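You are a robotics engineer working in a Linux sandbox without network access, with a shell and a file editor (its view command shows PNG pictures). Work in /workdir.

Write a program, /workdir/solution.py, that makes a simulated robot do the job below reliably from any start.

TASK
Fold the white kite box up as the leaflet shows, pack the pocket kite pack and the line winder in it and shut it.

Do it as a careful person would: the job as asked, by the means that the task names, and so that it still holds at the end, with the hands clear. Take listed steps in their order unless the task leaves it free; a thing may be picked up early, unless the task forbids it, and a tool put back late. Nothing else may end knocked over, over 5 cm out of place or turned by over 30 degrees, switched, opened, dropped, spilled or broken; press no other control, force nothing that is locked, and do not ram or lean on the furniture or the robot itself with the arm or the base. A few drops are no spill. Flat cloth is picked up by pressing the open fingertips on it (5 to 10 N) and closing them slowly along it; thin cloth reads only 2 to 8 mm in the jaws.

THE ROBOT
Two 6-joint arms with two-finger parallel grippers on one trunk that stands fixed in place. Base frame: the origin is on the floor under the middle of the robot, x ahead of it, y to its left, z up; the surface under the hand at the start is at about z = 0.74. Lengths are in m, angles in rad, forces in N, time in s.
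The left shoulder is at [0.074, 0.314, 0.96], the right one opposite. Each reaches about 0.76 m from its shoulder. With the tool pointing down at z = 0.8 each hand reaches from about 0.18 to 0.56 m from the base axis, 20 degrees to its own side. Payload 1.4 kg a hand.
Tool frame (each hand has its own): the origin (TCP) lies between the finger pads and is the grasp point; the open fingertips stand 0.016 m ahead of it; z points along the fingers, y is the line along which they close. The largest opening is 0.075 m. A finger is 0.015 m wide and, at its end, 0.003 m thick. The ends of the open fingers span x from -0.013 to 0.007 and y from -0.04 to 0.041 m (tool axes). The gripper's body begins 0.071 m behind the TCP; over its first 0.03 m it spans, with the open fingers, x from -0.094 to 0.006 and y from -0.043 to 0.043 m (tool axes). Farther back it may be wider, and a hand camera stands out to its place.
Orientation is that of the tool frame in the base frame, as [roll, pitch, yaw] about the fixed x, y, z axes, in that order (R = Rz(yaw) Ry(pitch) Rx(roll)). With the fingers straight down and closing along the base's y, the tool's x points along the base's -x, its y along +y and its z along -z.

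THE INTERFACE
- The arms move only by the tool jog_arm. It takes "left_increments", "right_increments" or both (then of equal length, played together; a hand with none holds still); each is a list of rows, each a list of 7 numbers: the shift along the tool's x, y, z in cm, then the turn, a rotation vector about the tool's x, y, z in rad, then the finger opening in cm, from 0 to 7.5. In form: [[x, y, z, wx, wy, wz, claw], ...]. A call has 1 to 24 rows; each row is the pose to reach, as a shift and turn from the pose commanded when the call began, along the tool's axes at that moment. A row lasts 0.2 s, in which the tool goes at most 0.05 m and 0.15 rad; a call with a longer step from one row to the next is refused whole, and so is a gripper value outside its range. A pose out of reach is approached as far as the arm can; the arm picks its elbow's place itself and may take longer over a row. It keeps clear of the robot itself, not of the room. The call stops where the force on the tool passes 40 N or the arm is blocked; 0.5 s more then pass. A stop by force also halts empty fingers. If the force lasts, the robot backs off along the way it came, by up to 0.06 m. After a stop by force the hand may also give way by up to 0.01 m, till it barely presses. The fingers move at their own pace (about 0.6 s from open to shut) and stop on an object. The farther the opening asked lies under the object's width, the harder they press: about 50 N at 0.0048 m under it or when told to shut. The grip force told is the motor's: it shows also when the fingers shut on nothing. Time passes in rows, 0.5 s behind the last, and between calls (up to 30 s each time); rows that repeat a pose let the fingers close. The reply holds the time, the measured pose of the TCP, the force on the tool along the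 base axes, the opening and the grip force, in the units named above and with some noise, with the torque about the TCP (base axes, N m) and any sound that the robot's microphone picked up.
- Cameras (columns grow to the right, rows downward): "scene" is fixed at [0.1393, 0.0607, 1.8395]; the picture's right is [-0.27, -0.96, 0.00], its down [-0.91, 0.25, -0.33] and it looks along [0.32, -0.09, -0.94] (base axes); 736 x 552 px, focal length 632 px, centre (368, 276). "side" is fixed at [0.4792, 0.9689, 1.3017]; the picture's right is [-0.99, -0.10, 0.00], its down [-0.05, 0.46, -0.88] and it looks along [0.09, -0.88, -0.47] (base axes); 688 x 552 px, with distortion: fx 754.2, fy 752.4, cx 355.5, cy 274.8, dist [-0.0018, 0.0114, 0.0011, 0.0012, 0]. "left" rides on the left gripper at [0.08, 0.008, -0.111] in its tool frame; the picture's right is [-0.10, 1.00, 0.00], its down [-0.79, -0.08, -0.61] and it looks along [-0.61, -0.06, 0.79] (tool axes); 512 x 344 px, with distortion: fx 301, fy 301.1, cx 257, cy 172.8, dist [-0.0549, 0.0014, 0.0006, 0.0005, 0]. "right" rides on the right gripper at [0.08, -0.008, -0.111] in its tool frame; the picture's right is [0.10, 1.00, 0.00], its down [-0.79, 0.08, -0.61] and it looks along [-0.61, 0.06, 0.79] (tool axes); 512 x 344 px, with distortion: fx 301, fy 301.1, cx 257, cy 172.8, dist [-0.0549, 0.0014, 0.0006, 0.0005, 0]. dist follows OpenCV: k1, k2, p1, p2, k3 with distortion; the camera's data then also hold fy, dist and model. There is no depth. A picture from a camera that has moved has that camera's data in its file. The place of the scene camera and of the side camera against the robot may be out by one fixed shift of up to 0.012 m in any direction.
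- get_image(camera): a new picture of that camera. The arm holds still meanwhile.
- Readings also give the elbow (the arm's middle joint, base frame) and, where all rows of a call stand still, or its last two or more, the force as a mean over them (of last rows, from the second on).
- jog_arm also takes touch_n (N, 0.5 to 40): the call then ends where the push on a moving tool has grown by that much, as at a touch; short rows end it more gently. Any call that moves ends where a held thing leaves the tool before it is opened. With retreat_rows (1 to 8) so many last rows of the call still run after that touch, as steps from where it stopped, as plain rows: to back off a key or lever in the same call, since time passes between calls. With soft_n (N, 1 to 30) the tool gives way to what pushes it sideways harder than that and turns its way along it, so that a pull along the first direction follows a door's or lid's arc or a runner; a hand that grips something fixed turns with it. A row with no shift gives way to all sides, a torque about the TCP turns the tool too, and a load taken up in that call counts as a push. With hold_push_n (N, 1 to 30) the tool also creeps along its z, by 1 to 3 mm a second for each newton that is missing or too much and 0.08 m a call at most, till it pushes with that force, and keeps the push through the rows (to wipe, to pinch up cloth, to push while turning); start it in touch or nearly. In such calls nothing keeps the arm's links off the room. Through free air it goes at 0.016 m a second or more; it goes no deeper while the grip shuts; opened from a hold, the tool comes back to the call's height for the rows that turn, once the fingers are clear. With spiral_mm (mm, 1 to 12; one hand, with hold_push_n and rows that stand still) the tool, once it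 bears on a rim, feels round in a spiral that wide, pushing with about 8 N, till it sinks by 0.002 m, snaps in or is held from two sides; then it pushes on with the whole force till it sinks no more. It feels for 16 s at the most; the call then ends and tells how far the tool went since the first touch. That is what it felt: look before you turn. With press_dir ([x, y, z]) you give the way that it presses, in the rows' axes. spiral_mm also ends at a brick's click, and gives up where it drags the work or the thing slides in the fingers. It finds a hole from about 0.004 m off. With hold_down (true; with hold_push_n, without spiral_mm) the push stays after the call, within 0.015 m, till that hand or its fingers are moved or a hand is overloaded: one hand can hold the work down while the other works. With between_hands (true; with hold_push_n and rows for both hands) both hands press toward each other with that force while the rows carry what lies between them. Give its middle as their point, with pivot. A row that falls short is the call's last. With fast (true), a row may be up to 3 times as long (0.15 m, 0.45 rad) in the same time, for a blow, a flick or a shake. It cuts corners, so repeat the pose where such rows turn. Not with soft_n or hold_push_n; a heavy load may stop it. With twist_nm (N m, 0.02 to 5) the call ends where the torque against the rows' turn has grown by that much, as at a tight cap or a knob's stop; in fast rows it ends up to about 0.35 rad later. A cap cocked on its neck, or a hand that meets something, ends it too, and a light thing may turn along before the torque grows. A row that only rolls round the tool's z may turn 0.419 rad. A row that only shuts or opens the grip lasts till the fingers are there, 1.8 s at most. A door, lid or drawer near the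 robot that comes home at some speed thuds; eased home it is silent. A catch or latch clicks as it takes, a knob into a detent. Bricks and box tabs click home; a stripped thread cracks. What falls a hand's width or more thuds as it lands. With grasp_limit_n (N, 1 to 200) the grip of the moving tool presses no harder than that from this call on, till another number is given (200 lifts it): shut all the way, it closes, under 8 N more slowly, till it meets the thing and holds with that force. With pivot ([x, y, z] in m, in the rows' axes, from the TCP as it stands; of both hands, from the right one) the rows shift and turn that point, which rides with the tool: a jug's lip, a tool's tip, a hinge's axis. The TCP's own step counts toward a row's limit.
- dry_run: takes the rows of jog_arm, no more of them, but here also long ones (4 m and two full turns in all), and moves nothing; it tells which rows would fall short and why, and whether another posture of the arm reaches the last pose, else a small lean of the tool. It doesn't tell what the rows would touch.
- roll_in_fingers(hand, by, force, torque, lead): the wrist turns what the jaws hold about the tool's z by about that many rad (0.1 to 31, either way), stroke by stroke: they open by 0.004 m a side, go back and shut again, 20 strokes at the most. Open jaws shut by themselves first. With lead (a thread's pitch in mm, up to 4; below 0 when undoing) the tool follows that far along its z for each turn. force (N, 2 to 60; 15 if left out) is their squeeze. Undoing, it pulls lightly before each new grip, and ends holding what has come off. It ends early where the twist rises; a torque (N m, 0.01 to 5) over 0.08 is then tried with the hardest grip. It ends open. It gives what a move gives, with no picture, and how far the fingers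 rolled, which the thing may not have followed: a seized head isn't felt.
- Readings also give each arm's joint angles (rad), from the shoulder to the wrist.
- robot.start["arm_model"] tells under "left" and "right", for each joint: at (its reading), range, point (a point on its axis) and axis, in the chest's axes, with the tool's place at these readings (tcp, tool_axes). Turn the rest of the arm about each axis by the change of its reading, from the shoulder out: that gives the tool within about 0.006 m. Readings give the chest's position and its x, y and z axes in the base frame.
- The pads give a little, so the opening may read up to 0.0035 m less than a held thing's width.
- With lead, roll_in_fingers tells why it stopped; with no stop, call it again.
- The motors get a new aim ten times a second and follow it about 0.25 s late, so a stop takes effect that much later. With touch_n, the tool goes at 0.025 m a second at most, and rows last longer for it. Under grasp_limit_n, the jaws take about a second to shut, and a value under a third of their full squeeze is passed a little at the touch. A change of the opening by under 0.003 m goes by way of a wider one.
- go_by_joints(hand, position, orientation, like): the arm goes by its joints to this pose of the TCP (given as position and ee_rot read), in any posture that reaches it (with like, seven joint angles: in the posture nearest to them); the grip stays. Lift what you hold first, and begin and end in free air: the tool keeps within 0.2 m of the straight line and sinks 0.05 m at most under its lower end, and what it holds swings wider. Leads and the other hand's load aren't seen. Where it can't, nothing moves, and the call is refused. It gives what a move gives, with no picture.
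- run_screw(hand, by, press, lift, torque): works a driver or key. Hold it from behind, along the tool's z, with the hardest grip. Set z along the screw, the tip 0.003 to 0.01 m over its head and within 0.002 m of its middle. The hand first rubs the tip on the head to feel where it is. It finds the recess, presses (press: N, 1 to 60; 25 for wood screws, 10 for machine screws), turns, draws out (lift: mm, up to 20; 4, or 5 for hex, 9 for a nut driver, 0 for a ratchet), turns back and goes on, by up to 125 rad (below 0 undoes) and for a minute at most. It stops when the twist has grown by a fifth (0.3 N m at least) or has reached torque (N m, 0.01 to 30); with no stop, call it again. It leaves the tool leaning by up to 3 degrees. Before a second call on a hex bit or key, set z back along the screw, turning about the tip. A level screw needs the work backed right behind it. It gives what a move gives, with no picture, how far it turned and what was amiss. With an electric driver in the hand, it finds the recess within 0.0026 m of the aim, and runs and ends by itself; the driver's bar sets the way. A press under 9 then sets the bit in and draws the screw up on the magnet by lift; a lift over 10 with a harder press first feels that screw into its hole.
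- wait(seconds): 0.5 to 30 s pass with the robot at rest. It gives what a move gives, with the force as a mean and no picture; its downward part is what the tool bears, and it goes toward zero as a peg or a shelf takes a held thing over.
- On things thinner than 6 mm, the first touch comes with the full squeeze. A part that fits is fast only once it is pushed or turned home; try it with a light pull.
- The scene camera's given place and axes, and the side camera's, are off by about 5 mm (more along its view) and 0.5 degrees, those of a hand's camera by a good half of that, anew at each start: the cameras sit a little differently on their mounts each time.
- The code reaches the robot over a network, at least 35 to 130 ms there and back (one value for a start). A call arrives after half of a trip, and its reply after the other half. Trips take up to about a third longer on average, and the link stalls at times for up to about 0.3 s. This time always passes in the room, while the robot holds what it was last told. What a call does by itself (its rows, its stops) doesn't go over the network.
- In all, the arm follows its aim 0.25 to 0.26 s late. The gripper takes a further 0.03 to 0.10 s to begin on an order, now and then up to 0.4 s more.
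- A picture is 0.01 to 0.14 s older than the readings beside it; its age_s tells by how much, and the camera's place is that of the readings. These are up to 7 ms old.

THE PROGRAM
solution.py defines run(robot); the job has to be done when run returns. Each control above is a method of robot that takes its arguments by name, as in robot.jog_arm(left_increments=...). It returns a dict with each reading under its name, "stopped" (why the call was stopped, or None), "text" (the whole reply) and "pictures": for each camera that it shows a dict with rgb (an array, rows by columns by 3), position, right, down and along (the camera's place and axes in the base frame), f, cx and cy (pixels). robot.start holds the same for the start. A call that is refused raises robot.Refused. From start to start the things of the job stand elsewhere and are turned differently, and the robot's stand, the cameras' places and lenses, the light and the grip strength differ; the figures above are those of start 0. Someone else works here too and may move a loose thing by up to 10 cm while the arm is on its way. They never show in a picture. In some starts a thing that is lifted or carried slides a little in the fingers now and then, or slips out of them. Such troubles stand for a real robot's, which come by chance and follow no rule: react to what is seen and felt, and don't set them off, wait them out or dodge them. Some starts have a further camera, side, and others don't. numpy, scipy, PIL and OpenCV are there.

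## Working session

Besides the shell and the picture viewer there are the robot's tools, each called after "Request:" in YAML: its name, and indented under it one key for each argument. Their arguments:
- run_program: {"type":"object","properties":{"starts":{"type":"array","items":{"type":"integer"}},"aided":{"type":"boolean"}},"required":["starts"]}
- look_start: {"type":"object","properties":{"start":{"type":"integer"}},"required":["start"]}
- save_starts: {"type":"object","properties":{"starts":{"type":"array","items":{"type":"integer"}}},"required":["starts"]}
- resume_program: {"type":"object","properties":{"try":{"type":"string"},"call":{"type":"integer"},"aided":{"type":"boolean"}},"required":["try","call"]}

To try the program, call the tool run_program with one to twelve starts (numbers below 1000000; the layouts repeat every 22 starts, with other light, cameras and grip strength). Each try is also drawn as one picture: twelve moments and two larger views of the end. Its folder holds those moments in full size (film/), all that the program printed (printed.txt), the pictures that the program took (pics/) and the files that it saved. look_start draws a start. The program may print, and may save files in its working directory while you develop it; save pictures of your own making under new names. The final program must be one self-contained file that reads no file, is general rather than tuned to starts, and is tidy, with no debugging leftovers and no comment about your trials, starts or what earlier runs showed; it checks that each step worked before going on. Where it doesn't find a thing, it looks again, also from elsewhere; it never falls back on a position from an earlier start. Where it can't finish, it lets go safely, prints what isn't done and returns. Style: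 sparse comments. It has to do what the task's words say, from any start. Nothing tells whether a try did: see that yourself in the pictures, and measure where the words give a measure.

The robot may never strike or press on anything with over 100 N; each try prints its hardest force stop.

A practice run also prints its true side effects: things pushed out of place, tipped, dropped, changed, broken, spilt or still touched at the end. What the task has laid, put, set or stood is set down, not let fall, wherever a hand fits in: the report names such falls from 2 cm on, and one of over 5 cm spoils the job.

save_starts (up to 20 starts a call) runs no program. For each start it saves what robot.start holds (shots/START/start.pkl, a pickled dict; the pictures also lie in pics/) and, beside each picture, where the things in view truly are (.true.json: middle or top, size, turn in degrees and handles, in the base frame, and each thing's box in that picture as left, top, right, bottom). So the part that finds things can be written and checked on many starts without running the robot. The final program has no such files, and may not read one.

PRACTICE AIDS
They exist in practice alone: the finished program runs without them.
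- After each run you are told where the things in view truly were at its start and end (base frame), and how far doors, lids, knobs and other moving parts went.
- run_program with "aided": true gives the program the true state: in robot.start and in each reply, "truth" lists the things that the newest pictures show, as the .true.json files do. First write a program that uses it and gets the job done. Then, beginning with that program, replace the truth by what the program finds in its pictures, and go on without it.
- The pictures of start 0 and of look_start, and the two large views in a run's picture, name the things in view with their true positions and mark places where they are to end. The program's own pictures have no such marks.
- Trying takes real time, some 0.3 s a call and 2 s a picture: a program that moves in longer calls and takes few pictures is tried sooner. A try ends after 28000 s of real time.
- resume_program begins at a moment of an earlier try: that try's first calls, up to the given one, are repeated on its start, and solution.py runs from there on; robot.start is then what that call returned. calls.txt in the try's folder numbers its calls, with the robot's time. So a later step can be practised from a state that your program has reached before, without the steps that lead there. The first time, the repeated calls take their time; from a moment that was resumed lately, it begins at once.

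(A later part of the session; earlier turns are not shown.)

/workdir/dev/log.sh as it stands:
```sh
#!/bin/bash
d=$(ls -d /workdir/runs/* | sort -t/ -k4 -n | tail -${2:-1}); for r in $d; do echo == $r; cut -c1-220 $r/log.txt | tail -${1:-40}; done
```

```bash
cd /workdir; dev/log.sh 70 | cut -c1-190 | sed 's/fe-=[0-9]* be-=[0-9]*//'
```

```text
== /workdir/runs/037_start11
238  [399.0, 1.0] -91 front=85 back=82 fe+=91 be+=85 
  NOTE 243 ['the right forearm leant on something, up to 16 N']
  NOTE 244 ['the right forearm leant on something, up to 13 N']
  NOTE 247 ['the right forearm leant on something, up to 16 N']
  NOTE 248 ['the right forearm leant on something, up to 17 N']
  NOTE 249 ['the right forearm leant on something, up to 16 N']
  NOTE 250 ['the right forearm leant on something, up to 6 N']
True
252 scooped [365.0, 20.0] -69 front=85 back=79 fe+=91 be+=85 i+=9 
      r tip [199.5 -75.5  86.4] aim [194.1 -75.9  86.7] F [-0.1 -0.1  1.3] w 72.7
  NOTE 255 ["left hand out of reach, approached as far as the arm can: row 6 (row 6: the arm would meet the robot's body; short by 0.004 m and 0.017 rad)"]
257  [365.0, 20.0] -69 front=85 back=79 fe+=91 be+=85 i+=9 
    257 r w 0.0 tips [  8.5 149.5  22.4] [  8.5 149.5  22.4] err [ 0.5 -0.6  0.4] rot [ 0.3 -0.2  0.2] F [-0.5  0.5 -0.8]
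259  [365.0, 20.0] -69 front=85 back=79 fe+=91 be+=85 i+=10 
    259 r w 0.0 tips [  7.9 123.9  -1.5] [  7.9 123.9  -1.5] err [-0.1 11.9 -3. ] rot [ 1.1  0.4 -0.9] F [-1.3 -3.5 -0.3]
261  [365.0, 20.0] -69 front=85 back=79 fe+=91 be+=85 o+=22 t+=10 i+=22 
    261 r w 0.0 tips [ 6.1 91.5 52.6] [ 6.1 91.5 52.6] err [-1.9  8.5 -6.1] rot [1.3 0.9 0.2] F [ 0.4 -1.9  1.5]
263  [365.0, 20.0] -70 front=85 back=79 fe+=91 be+=85 o+=43 t+=8 i+=19 
    263 r w 64.2 tips [ 6.7 68.9 75.7] [  6.1 112.9  29. ] err [-1.6  7.9 -6.4] rot [1.3 0.8 0. ] F [ 0.  -1.7  1.3]
265  [365.0, 20.0] -70 front=85 back=78 fe+=102 be+=94 o+=91 t+=40 i+=26 
    265 r w 64.2 tips [  4.3 -29.3  81.1] [ 4.8 22.3 42.9] err [-3.5  7.8 -0.5] rot [ 0.5  0.8 -1.1] F [-0.4 -2.7 -0.4]
267  [365.0, 20.0] -70 front=85 back=78 fe+=101 be+=96 o+=91 t+=56 i+=25 
    267 r w 60.1 tips [  3.7 -37.4  71.5] [ 3.9 10.5 35.2] err [-4.2  5.2  3.2] rot [ 0.3  0.9 -0.9] F [-1.3 -2.3 -2.5]
269  [365.0, 20.0] -69 front=85 back=79 fe+=98 be+=98 o+=91 t+=69 i+=41 
    269 r w 48.2 tips [  2.6 -37.8  53.1] [ 3.  5. 31.] err [-5.2  3.7  6.7] rot [-0.6  0.8 -0.9] F [-0.1 -2.  -0.4]
271  [365.0, 20.0] -69 front=85 back=79 fe+=91 be+=95 o+=90 t+=63 i+=76 
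    271 r w 35.8 tips [  2.5 -30.6  36.6] [ 2.4  3.9 27.1] err [-5.6  2.4  8.1] rot [-0.2  1.3 -0.1] F [-2.  -2.  -4.5]
273  [365.0, 20.0] -69 front=85 back=80 fe+=91 be+=90 o+=89 t+=59 i+=101 
    273 r w 25.3 tips [  2.3 -21.4  28.7] [ 2.2  3.8 26.3] err [-5.8  0.9  9.4] rot [-0.1  1.3  0. ] F [-2.2 -1.3 -5. ]
275  [365.0, 20.0] -69 front=85 back=81 fe+=90 be+=90 o+=90 t+=60 i+=119 
    275 r w 8.4 tips [ 2.3 -6.4 25.2] [ 2.3  2.  25.2] err [-5.7  1.2  7.2] rot [-0.2  1.2 -0.3] F [-1.4 -1.1 -3.4]
277  [365.0, 20.0] -69 front=85 back=81 fe+=90 be+=89 o+=88 t+=51 i+=99 
    277 r w 50.4 tips [  2.8 -30.2  23.9] [ 2.7 20.2 23.7] err [-5.2 -1.6  5.8] rot [-0.2  1.   0.2] F [-1.  -0.3 -2.2]
279  [365.0, 20.0] -69 front=85 back=81 fe+=90 be+=85 o+=51 t+=34 i+=64 
    279 r w 50.4 tips [ 32.  -28.   88.3] [31.9 22.4 88.2] err [-1.7  0.6 -0.2] rot [-0.1  0.2  0.1] F [ 0.6 -0.3  0.7]
  NOTE 280 ["left hand out of reach, approached as far as the arm can: row 1 (row 1: the arm would meet the robot's body; short by 0.006 m and 0.017 rad)"]
284 end [357.0, 26.0] -71 front=85 back=81 fe+=90 be+=85 o+=45 t+=33 i+=63 
```

```bash
cd /workdir && ls dev runs | head -100 && wc -l dev/*.py
```

```text
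dev:
a_geo.py
b_model.py
c_fit.py
d_robot.py
dry.py
e1.py
e_room.py
h_fold.py
lib0.py
log.sh
mk.sh
mosaic.py
sheet.py
t_cal.py
t_cal2.py
t_cal3.py
t_lib.py
t_scan.py
t_stiff.py
x_dev.py

runs:
003_start11
004_start11
005_start11
006_start11
007_start11
008_start11
009_start11
010_start11
010_start17
011_start11
012_start11
013_start11
014_start11
015_start11
016_start11
017_start11
018_start11
019_start11
020_start11
021_start11
022_start11
023_start11
024_start11
025_start11
026_start11
027_start11
028_start11
029_start11
030_start11
031_start11
032_start11
033_start11
034_start11
035_start11
036_start11
037_start11
  169 dev/a_geo.py
  109 dev/b_model.py
   25 dev/c_fit.py
  158 dev/d_robot.py
   26 dev/dry.py
    8 dev/e1.py
  142 dev/e_room.py
  261 dev/h_fold.py
   61 dev/lib0.py
   40 dev/mosaic.py
   22 dev/sheet.py
   48 dev/t_cal.py
   41 dev/t_cal2.py
   18 dev/t_cal3.py
   25 dev/t_lib.py
   27 dev/t_scan.py
   28 dev/t_stiff.py
   67 dev/x_dev.py
 1275 total
```

```bash
cd /workdir && cat dev/a_geo.py dev/b_model.py dev/c_fit.py
```

```text
from itertools import product

import cv2
import numpy as np
from scipy.spatial.transform import Rotation

# Lengths are in mm. Box frame: u along the box, v toward the lid, z up from the table.
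HANDS = ("left", "right")
SIDE = {"left": 1, "right": -1}
EX, EY, EZ = np.eye(3)


def vec(*a):
    return np.array(a, float)


def unit(v):
    v = np.asarray(v, float)
    return v / np.linalg.norm(v)


def wrap(a):
    return (a + 180.0) % 360.0 - 180.0


def sind(a):
    return np.sin(np.radians(a))


def cosd(a):
    return np.cos(np.radians(a))


def heading(v):
    return np.degrees(np.arctan2(v[1], v[0]))


def rotvec(v):
    return cv2.Rodrigues(np.asarray(v, float))[0]


def turn(axis, degrees):
    return rotvec(np.asarray(axis, float) * np.radians(degrees))


def log_rot(R):
    return Rotation.from_matrix(R).as_rotvec()


def pose(R=None, p=(0, 0, 0)):
    T = np.eye(4)
    if R is not None:
        T[:3, :3] = R
    T[:3, 3] = p
    return T


def inverse(T):
    return pose(T[:3, :3].T, -T[:3, :3].T @ T[:3, 3])


def apply(T, points):
    return np.asarray(points, float) @ T[:3, :3].T + T[:3, 3]


def about(point, axis, degrees):
    R = turn(axis, degrees)
    return pose(R, point - R @ point)


def blend(A, B, s):
    R = A[:3, :3] @ rotvec(s * log_rot(A[:3, :3].T @ B[:3, :3]))
    return pose(R, A[:3, 3] + s * (B[:3, 3] - A[:3, 3]))


def frame(z, x):
    z = unit(z)
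    x = np.asarray(x, float)
    x = unit(x - z * (x @ z))
    return np.column_stack([x, np.cross(z, x), z])


class Kinematics:
    """Forward and inverse kinematics of one arm, from robot.start["arm_model"]."""
    JOINTS = [0, 1, 3, 4, 5, 6]

    def __init__(self, start, hand):
        model = start["arm_model"][hand]
        chest = 1000 * np.array(start["chest position"])
        self.side = SIDE[hand]
        self.range = np.array(model["range"])[self.JOINTS]
        self.points, self.axes = [], []
        T = np.eye(4)
        for j in self.JOINTS:
            point, axis = 1000 * np.array(model["point"][j]) + chest, unit(model["axis"][j])
            self.points.append(apply(T, point))
            self.axes.append(np.round(T[:3, :3] @ axis))
            T = T @ about(point, axis, -np.degrees(model["at"][j]))
        home = T @ pose(np.array(model["tool_axes"]).T, 1000 * np.array(model["tcp"]) + chest)
        self.home = pose(np.round(home[:3, :3]), home[:3, 3])
        self.wrist = vec(self.points[5][0], self.points[4][1], self.points[4][2])
        self.wrist_in_tool = apply(inverse(self.home), self.wrist)

    def links(self, q):
        T, out = np.eye(4), []
        for point, axis, angle in zip(self.points, self.axes, q):
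            T = T @ about(point, axis, np.degrees(angle))
            out.append(T)
        return out

    def tool(self, q):
        return self.links(q)[-1] @ self.home

    def solve(self, T):
        """Joint angles of the elbow-up posture and their least distance to a limit (rad)."""
        base, shoulder, elbow, pitch = self.points[:4]
        w = apply(T, self.wrist_in_tool) - vec(base[0], base[1], shoulder[2])
        yaw = np.arctan2(w[1], w[0])
        R = rotvec(-yaw * EZ) @ T[:3, :3]
        q5 = np.arccos(np.clip(-self.side * R[1, 2], -1, 1))
        slope = np.arctan2(R[0, 2], R[2, 2]) % (2 * np.pi)
        rest = (rotvec(slope * EY) @ rotvec(q5 * self.axes[4])).T @ R @ self.home[:3, :3].T
        q6 = np.arctan2(rest[0, 2], rest[0, 0])
        upper, fore, last = elbow - shoulder, pitch - elbow, self.wrist[2] - pitch[2]
        r = np.hypot(w[0], w[1]) - (shoulder[0] - base[0]) - last * np.sin(slope)
        h = w[2] - last * np.cos(slope)
        a, b = upper[2], np.hypot(fore[0], fore[2])
        c = (r * r + h * h - a * a - b * b) / (2 * a * b)
        bend = np.arccos(np.clip(c, -1, 1))
        q2 = np.arctan2(r, h) - np.arctan2(b * np.sin(bend), a + b * np.cos(bend))
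        q3 = bend - np.arctan2(fore[0], fore[2])
        q = vec(yaw * self.axes[0][2], q2, q3, slope - q2 - q3, q5, q6)
        stretch = bend - 0.25 if c < 1 else -0.25 - (c - 1)
        return q, min(np.min(q - self.range[:, 0]), np.min(self.range[:, 1] - q), stretch)


class Picture:
    def __init__(self, data):
        self.rgb = np.asarray(data["rgb"], np.uint8)
        R = frame(data["along"], data["right"])
        self.T = pose(R, 1000 * np.array(data["position"]))
        self.f = vec(data["f"], data.get("fy", data["f"]))
        self.centre = vec(data["cx"], data["cy"]) - 0.5
        self.dist = np.array(data.get("dist", np.zeros(5)), float)
        self.size = self.rgb.shape[1::-1]

    def pixels(self, local):
        """Pixels of points given in the camera's own frame."""
        xy = local[..., :2] / np.maximum(local[..., 2:], 1.0)
        k1, k2, p1, p2, k3 = self.dist
        x, y = xy[..., 0], xy[..., 1]
        r2 = np.minimum(x * x + y * y, 2.0)
        gain = 1 + r2 * (k1 + r2 * (k2 + r2 * k3))
        out = np.stack([x * gain + 2 * p1 * x * y + p2 * (r2 + 2 * x * x),
                        y * gain + p1 * (r2 + 2 * y * y) + 2 * p2 * x * y], -1)
        return out * self.f + self.centre

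    def project(self, points, T=None):
        return self.pixels(apply(inverse(self.T if T is None else T), points))

    def rays(self, pixels):
        K = np.array([[self.f[0], 0, self.centre[0]], [0, self.f[1], self.centre[1]], [0, 0, 1]])
        xy = cv2.undistortPoints(np.asarray(pixels, float).reshape(-1, 1, 2), K, self.dist)[:, 0]
        return np.column_stack([xy, np.ones(len(xy))])

    def on_plane(self, pixels, z, T=None):
        T = self.T if T is None else T
        d = self.rays(pixels) @ T[:3, :3].T
        return T[:3, 3] + d * ((z - T[2, 3]) / d[:, 2:])


HALF = 1.5
TABLE = 740.0


def mirrored(half):
    return half + [(-u, v) for u, v in reversed(half)]


def make_panels():
    """name: (parent, point on the crease, crease axis, outline in the flat blank)."""
    notch = [(7.8, -107.5), (11, -115.3)]
    corner = [(76, 225), (76, 254), (74, 263), (69, 271), (62, 275.3), (55, 276.5)]
    panels = {
        "base": (None, None, None, mirrored([(93.3, -56.5), (93.3, 56.5)])),
        "front": ("base", (0, -56.5), -EX, mirrored([(2, -104.4)] + notch + [(90, -115.3), (90, -56.5)])),
        "back": ("base", (0, 56.5), EX, mirrored([(90, 56.5), (90, 115.4)])),
        "lid": ("back", (0, 115.4), EX, mirrored([(82, 115.4), (82, 225)])),
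        "tuck": ("lid", (0, 225), EX, mirrored(corner)),
    }
    ear = [(90, 59.5), (138, 59.5), (141.7, 63), (141.7, 97), (116.5, 111), (90, 113.6)]
    wing = [(82, 117.2), (90, 119), (103, 127.5), (115, 141), (131.3, 165), (131.3, 200), (82, 217)]
    for s in (1, -1):
        for name, parent, u, outline in (
                ("front ear", "front", 90, [(u, -v) for u, v in ear]),
                ("back ear", "back", 90, ear),
                ("wing", "lid", 82, wing),
                ("outer", "base", 93.3, [(93.3, -57.7), (152.3, -57.7), (152.3, 57.7), (93.3, 57.7)]),
                ("top", ("outer", s), 152.3, [(152.3, -54.3), (159.1, -54.3), (159.1, 54.3), (152.3, 54.3)]),
                ("inner", ("top", s), 159.1, [(159.1, -54), (215.5, -50.5), (215.5, 50.5), (159.1, 54)])):
            panels[name, s] = (parent, (s * u, 0), -s * EY, [(s * a, b) for a, b in outline])
    return panels


PANELS = make_panels()
NAMES = list(PANELS)
OUTLINES = [np.array(PANELS[n][3], float) for n in NAMES]
SLOTS = [np.array([(s * u, t * v) for u, v in ((84, 18), (88.3, 18), (88.3, 41), (84, 41))])
         for s in (1, -1) for t in (1, -1)]


def panel_poses(angles):
    """Pose of each panel's mid-plane in the box frame; points keep their flat (u, v, 0)."""
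    out = {"base": pose(None, (0, 0, HALF))}
    for name in NAMES[1:]:
        parent, point, axis, _ = PANELS[name]
        angle = angles.get(name, 0.0)
        out[name] = out[parent] @ about(vec(*point, 0), axis, angle) if angle else out[parent]
    return out


def inside(outline, points):
    a, b = outline, np.roll(outline, -1, 0)
    x, y = points[:, :1], points[:, 1:2]
    dy = np.where(a[:, 1] == b[:, 1], 1e-9, b[:, 1] - a[:, 1])
    cross = ((a[:, 1] > y) != (b[:, 1] > y)) & (x < a[:, 0] + (y - a[:, 1]) * (b[:, 0] - a[:, 0]) / dy)
    return cross.sum(1) % 2 == 1


def make_rim(spacing=3.5):
    """Points along every panel's border: panel, place, outward normal, panel across a crease."""
    rows = []
    for i, outline in list(enumerate(OUTLINES)) + [(0, slot) for slot in SLOTS]:
        hole = outline is not OUTLINES[i]
        for a, b in zip(outline, np.roll(outline, -1, 0)):
            count = int(np.linalg.norm(b - a) / spacing)
            normal = unit([b[1] - a[1], a[0] - b[0]])
            if inside(outline, np.array([(a + b) / 2 + 0.2 * normal]))[0] != hole:
                normal = -normal
            for k in range(count):
                p = a + (b - a) * (k + 0.5) / count
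                across = [j for j, o in enumerate(OUTLINES) if j != i and inside(o, np.array([p + 0.3 * normal]))[0]]
                rows.append((i, *p, *normal, across[0] if across else -1, hole))
    rows = np.array(rows)
    flat = np.zeros((len(rows), 1))
    return (rows[:, 0].astype(int), np.hstack([rows[:, 1:3], flat]), np.hstack([rows[:, 3:5], flat]),
            rows[:, 5].astype(int), rows[:, 6] > 0)


RIM_PANEL, RIM_POINT, RIM_NORMAL, RIM_ACROSS, RIM_SLOT = make_rim()


def first_hit(poses, origin, points):
    """Panel that each ray from origin through points meets first, and where (1 = at the point)."""
    reach, which = np.full(len(points), np.inf), np.full(len(points), -1)
    for i, T in enumerate(poses):
        back = inverse(T)
        o = apply(back, origin)
        d = apply(back, points) - o
        t = (np.sign(o[2]) * HALF - o[2]) / np.where(np.abs(d[:, 2]) < 1e-6, 1e-6, d[:, 2])
        hit = (t > 0) & (t < reach) & inside(OUTLINES[i], o[:2] + t[:, None] * d[:, :2])
        reach[hit], which[hit] = t[hit], i
    return which, reach


def cuboid(xs, ys, zs):
    return np.array([(x, y, z) for x in xs for y in ys for z in zs], float)


def gripper_hulls(width):
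    """Convex parts of the gripper in the tool frame."""
    tip, knee = cuboid((-7, 8), (0, 3), (15,)), cuboid((-30, 9), (0, 7.5), (-20,))
    bulge, root = cuboid((-58, 9), (0, 24), (-57,)), cuboid((-94, 9), (0, 24), (-76,))
    hulls = [cuboid((-94, 7), (-45, 45), (-70, -100))]
    for s in (1, -1):
        for part in ((tip, knee), (knee, bulge), (bulge, root)):
            hulls.append((np.vstack(part) + vec(0, width / 2, 0)) * vec(1, s, 1))
    return hulls


def sample(image, pixels):
    shape = pixels.shape[:-1]
    grid = pixels.reshape(shape[0], -1, 2).astype(np.float32)
    return cv2.remap(image, grid, None, cv2.INTER_LINEAR, borderMode=cv2.BORDER_REPLICATE).reshape(shape)


def paint_hull(mask, picture, local):
    local = local[local[:, 2] > 15]
    if len(local) > 2:
        px = np.clip(picture.pixels(local), -3000, 3000).astype(np.int32)
        cv2.fillConvexPoly(mask, cv2.convexHull(px), 1)


def colour_maps(picture):
    """Adds the maps that the fits use: brightness, and card (+1) against wood (-1)."""
    rgb = cv2.GaussianBlur(picture.rgb.astype(np.float32), (0, 0), 0.7)
    r, g, b = cv2.split(rgb)
    ratio = (b + 2) / (r + 2)
    bright = b > 0.45 * np.percentile(b, 97)
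    picture.blue = np.log(b + 25)
    picture.wood = (ratio < 0.66) & (g > 0.5 * r) & (g < 0.93 * r) & (g > b * 1.15) & (r > 45)
    picture.card = (ratio > 0.72) & (np.abs(g - (r + b) / 2) < 0.08 * g) & bright
    picture.hidden = np.zeros(b.shape, np.uint8)
```

```bash
cd /workdir && cat dev/d_robot.py dev/e_room.py
```

```text
STIFFNESS = vec(78, 78, 78, 12, 11, 11)
DEADBAND = np.radians([0.24, 0.7, 0.42, 0.4, 0.42, 0.41])
FLEX = np.radians([0.1, 0.04, 0.22, 0.6, 0.7, 0.7])
TIP = pose(None, (0, 0, 15))


class Trouble(Exception):
    pass


class Step:
    """Pose of the point between the fingertips, opening, and the force that the hand is to exert there."""

    def __init__(self, T, opening=None, force=(0, 0, 0), torque=(0, 0, 0)):
        self.T, self.opening, self.wrench = T, opening, np.r_[force, torque].astype(float)

    def toward(self, other, s):
        wrench = self.wrench + s * (other.wrench - self.wrench)
        return Step(blend(self.T, other.T, s), other.opening, wrench[:3], wrench[3:])


class Arm:
    """One soft arm: turns wanted poses and forces into commands, and readings into true poses."""

    def __init__(self, start, hand):
        self.hand, self.side = hand, SIDE[hand]
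        self.kin = Kinematics(start, hand)
        self.offsets, self.lead = np.zeros(6), np.zeros(6)
        self.mount, self.shift = np.eye(4), np.zeros(3)
        self.read(start)
        self.adopt()

    def read(self, reply):
        R = Rotation.from_euler("xyz", reply[self.hand + "_ee_rot"]).as_matrix()
        self.reading = pose(R, 1000 * np.array(reply[self.hand + "_position"]))
        self.joints = self.kin.solve(self.reading)[0]
        self.width = 1000 * reply[self.hand + "_width"]

    def adopt(self):
        self.command, self.wanted = self.reading, self.joints
        self.aim = Step(self.pose, self.width)

    def jacobian(self, q):
        links = self.kin.links(q)
        tip = (links[-1] @ self.kin.home @ TIP)[:3, 3]
        axes = np.array([T[:3, :3] @ a for T, a in zip(links, self.kin.axes)])
        points = np.array([apply(T, p) for T, p in zip(links, self.kin.points)])
        return np.hstack([np.cross(axes, tip - points) / 1000, axes]).T

    def sag(self, q):
        kin, links = self.kin, self.kin.links(q)
        masses = ((1, 1.47, (kin.points[1] + kin.points[2]) / 2), (2, 0.98, (kin.points[2] + kin.points[3]) / 2),
                  (3, 0.47, kin.wrist - vec(20, 0, 20)), (4, 0.4, kin.wrist), (5, 0.7, apply(kin.home, (-40, 0, -90))))
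        torque = np.zeros(6)
        for j in range(1, 5):
            moment = sum(m * (apply(links[i], c) - apply(links[j], kin.points[j])) for i, m, c in masses if i >= j)
            axis = links[j][:3, :3] @ kin.axes[j]
            torque[j] = 0.00981 * (axis[1] * moment[0] - axis[0] * moment[1])
        return FLEX * torque

    @property
    def load(self):
        """Joint torques beyond friction."""
        lag = self.kin.solve(self.command)[0] - self.joints
        return STIFFNESS * (lag - np.clip(lag, -DEADBAND, DEADBAND))

    @property
    def force(self):
        return np.linalg.lstsq(self.jacobian(self.joints)[:3].T, self.load, rcond=None)[0]

    @property
    def pose(self):
        q = self.joints + self.offsets + self.sag(self.joints) - FLEX * self.load
        return pose(None, self.shift) @ self.kin.tool(q) @ TIP

    def joints_for(self, T):
        q = self.kin.solve(pose(None, -self.shift) @ T @ inverse(TIP))[0]
        return q - self.offsets - self.sag(q)

    def margin(self, T):
        true = self.kin.solve(T @ inverse(TIP))[1]
        return true if true < -0.05 else self.kin.solve(self.kin.tool(self.joints_for(T)))[1]

    def command_for(self, step):
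        """Call in the order of the path: the command leads each joint by its friction."""
        q = self.joints_for(step.T)
        self.lead = np.clip(self.lead + 3 * (q - self.wanted), -DEADBAND, DEADBAND)
        self.wanted = q
        return self.kin.tool(q + self.lead + (self.jacobian(q).T @ step.wrench) * (1 / STIFFNESS + FLEX))


class Rig:
    """Moves the hands along true poses."""

    def __init__(self, robot):
        self.robot = robot
        self.arms = {hand: Arm(robot.start, hand) for hand in HANDS}
        self.clicks = 0

    def note(self, reply):
        for arm in self.arms.values():
            arm.read(reply)
        self.reply = reply
        self.clicks += reply["text"].count("click")
        return reply

    def swing(self, arm, T):
        step = Step(T, arm.aim.opening)
        command = arm.command_for(step)
        angles = Rotation.from_matrix(command[:3, :3]).as_euler("xyz")
        self.note(self.robot.go_by_joints(hand=arm.hand, position=(command[:3, 3] / 1000).tolist(),
                                          orientation=angles.tolist()))
        arm.command, arm.aim = command, step

    def move(self, paths, speed=100.0, rest=0, **options):
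        """paths: {arm: [Step, ...]}, played together. speed is in mm/s."""
        rows = {arm: [] for arm in paths}
        now = {arm: arm.aim for arm in paths}
        for i in range(max(len(path) for path in paths.values())):
            goal, count = {}, 1
            for arm, path in paths.items():
                a, b = now[arm], path[min(i, len(path) - 1)]
                goal[arm] = b = Step(b.T, a.opening if b.opening is None else b.opening, b.wrench[:3], b.wrench[3:])
                D = inverse(a.T) @ b.T
                travel = np.linalg.norm(D[:3, 3]) + 2 * np.linalg.norm((b.wrench - a.wrench)[:3])
                count = max(count, travel / (0.2 * speed),
                            np.linalg.norm(log_rot(D[:3, :3])) / min(0.12, 0.04 + speed / 1000))
            count = int(np.ceil(count - 1e-3))
            for arm in paths:
                rows[arm] += [now[arm].toward(goal[arm], k / count) for k in range(1, count + 1)]
            now = goal
        for arm in paths:
            rows[arm] += rows[arm][-1:] * rest
            worst = min(arm.margin(step.T) for step in rows[arm])
            if worst < 0:
                print("out of reach", arm.hand, round(worst, 2))
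        return self.play(rows, **options)

    def play(self, rows, **options):
        for first in range(0, len(next(iter(rows.values()))), 24):
            call, ends = dict(options), {}
            for arm, path in rows.items():
                back, call[arm.hand + "_increments"] = inverse(arm.command), []
                for step in path[first:first + 24]:
                    ends[arm] = (arm.command_for(step), step)
                    D = back @ ends[arm][0]
                    row = [*(D[:3, 3] / 10), *log_rot(D[:3, :3]), np.clip(step.opening, 0, 75) / 10]
                    call[arm.hand + "_increments"].append([float(x) for x in row])
            reply = self.note(self.robot.jog_arm(**call))
            for arm in rows:
                arm.command, arm.aim = ends[arm]
            if reply["stopped"] or "out of reach" in reply["text"]:
                for arm in rows:
                    arm.adopt()
                return False
        return True


PLATFORM = vec(160, 945)
BACK_OF_ROOM = 675.0


class Box:
    """Pose of the box and the angles of its creases."""

    def __init__(self, T, angles=None):
        self.T, self.angles = T, dict(angles or {})

    def poses(self, **unused):
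        return [self.T @ T for T in panel_poses(self.angles).values()]

    def angle(self, name):
        return self.angles.get(name, 0.0)

    def bent(self, changes):
        return Box(self.T, {**self.angles, **changes})

    def crease(self, name, along=0.0):
        """Frame on a crease: x along it, y outward in the parent's plane, z the parent's inner side."""
        parent, point, axis, _ = PANELS[name]
        return self.T @ panel_poses(self.angles)[parent] @ pose(frame(EZ, axis), vec(*point, 0) + along * np.abs(axis))

    def corners(self):
        return np.vstack([apply(T, np.c_[o, np.zeros(len(o))]) for T, o in zip(self.poses(), OUTLINES)])

    def distance(self, points):
        best = np.full(len(points), np.inf)
        for T, outline in zip(self.poses(), OUTLINES):
            p = apply(inverse(T), points)
            edge = np.roll(outline, -1, 0) - outline
            d = p[:, None, :2] - outline
            d -= edge * np.clip((d * edge).sum(2) / (edge * edge).sum(1), 0, 1)[..., None]
            aside = np.where(inside(outline, p), 0, (d * d).sum(2).min(1))
            best = np.minimum(best, np.sqrt(aside + p[:, 2] ** 2) - HALF)
        return best


def arm_balls(arm, T, opening):
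    """Balls (x, y, z, radius) that cover the hand and the forearm."""
    finger = ((0, 2, -5, 5), (-4, 3, -18, 9), (-9, 4, -34, 13), (-24, 4, -46, 13), (-10, 9, -62, 18), (-38, 9, -68, 18))
    balls = [(x, s * (opening / 2 + y), z, r) for x, y, z, r in finger for s in (1, -1)]
    balls += [(x, y, -105, 23) for x in (-74, -44, -14) for y in (-25, 25)]
    balls += [(-44, 0, -145, 36), (-44, 0, -185, 40), (88, 0, -132, 32), (35, 0, -140, 16)]
    balls = np.array(balls, float)
    balls[:, :3] = apply(T, balls[:, :3])
    links = arm.kin.links(arm.kin.solve(T @ inverse(TIP))[0])
    elbow, pitch = (apply(links[j], arm.kin.points[j]) for j in (2, 3))
    return np.vstack([balls] + [np.r_[pitch + s * (elbow - pitch), 42] for s in np.linspace(0, 1, 5)])


def room_clearance(balls):
    x, z, r = balls[:, 0], balls[:, 2], balls[:, 3]
    platform = np.hypot(np.maximum(x - PLATFORM[0], 0), np.maximum(z - PLATFORM[1], 0))
    leaflet = np.hypot(np.maximum(BACK_OF_ROOM - x, 0), np.maximum(z - TABLE - 280, 0))
    return (np.minimum(np.minimum(platform + 15, leaflet), z - TABLE) - r).min()


def ball_gap(a, b):
    return (np.linalg.norm(a[:, None, :3] - b[:, :3], axis=2) - a[:, 3:] - b[:, 3]).min()


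def raised(T, height):
    return pose(T[:3, :3], T[:3, 3] + height * EZ)


def backed(T, distance):
    return T @ pose(None, (0, 0, -distance))


class Pilot(Rig):
    """Takes a hand through free air, round the box, the things and the other arm."""

    def __init__(self, robot):
        super().__init__(robot)
        self.box = None
        self.things = {}

    def other(self, arm):
        return self.arms["right" if arm.side > 0 else "left"]

    def clearance(self, arm, poses, opening):
        mate = self.other(arm)
        fixed = arm_balls(mate, mate.aim.T, mate.width)
        balls = np.vstack([arm_balls(arm, T, opening) for T in poses])
        gaps = [room_clearance(balls), ball_gap(balls, fixed) - 20]
        if self.box is not None:
            gaps.append((self.box.distance(balls[:, :3]) - balls[:, 3]).min())
        for T in self.things.values():
            gaps.append(ball_gap(balls, np.array([np.r_[apply(T, (x, 0, -8)), 30] for x in (-45, -15, 15, 45)])))
        return min(gaps)

    def joint_line(self, arm, A, B):
        a, b = (arm.kin.solve(T @ inverse(TIP))[0] for T in (A, B))
        count = int(max(np.abs(b - a).max() / 0.11, np.linalg.norm(B[:3, 3] - A[:3, 3]) / 35)) + 1
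        return [arm.kin.tool(a + (b - a) * k / count) @ TIP for k in range(1, count + 1)]

    def rest_pose(self, arm):
        return pose(frame(-EZ, -EX), (330, 340 * arm.side, TABLE + 190))

    def route(self, arm, goal, opening):
        start, best = arm.aim.T, None
        rest = self.rest_pose(arm)
        need = min(18, self.clearance(arm, [start], opening) - 2, self.clearance(arm, [goal], opening) - 2)
        options = [[]] + [[raised(start, a), raised(goal, b)] for a, b in ((40, 40), (90, 0), (0, 90), (90, 90), (150, 150))]
        options += [[backed(start, a), backed(goal, b)] for a, b in ((60, 0), (0, 60), (60, 60))]
        options += [[out, rest, into] for out in (start, raised(start, 70), backed(start, 70))
                    for into in (goal, raised(goal, 70), backed(goal, 70))]
        for vias in options:
            if min([arm.margin(T) for T in vias], default=1) < 0.03:
                continue
            ends = [start] + vias + [goal]
            path = [T for A, B in zip(ends, ends[1:]) if not np.allclose(A, B) for T in self.joint_line(arm, A, B)]
            gap = self.clearance(arm, path or [goal], opening)
            if gap >= need:
                return path
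            if best is None or gap > best[0]:
                best = (gap, path)
        if best[0] < min(need, 0) - 8:
            raise Trouble(f"no free way for the {arm.hand} hand")
        return best[1]

    def travel(self, arm, goal, opening=None, speed=200.0):
        if arm.margin(goal) < 0:
            raise Trouble(f"a pose is out of the {arm.hand} hand's reach")
        grip = {} if opening is None else {"grasp_limit_n": 60}
        for _ in range(3):
            path = self.route(arm, goal, max(opening or 0, arm.width)) or [goal]
            if self.move({arm: [Step(T, opening) for T in path]}, speed, **grip):
                if grip and abs(arm.width - opening) > 3:
                    self.move({arm: [Step(goal, opening)]}, rest=6)
                return
            self.move({arm: [Step(raised(arm.aim.T, 15))]})
        raise Trouble(f"the {arm.hand} hand is held up on its way")

    def park(self, *arms):
        for arm in arms or self.arms.values():
            if not np.allclose(arm.aim.T, self.rest_pose(arm)):
                self.travel(arm, self.rest_pose(arm))
```

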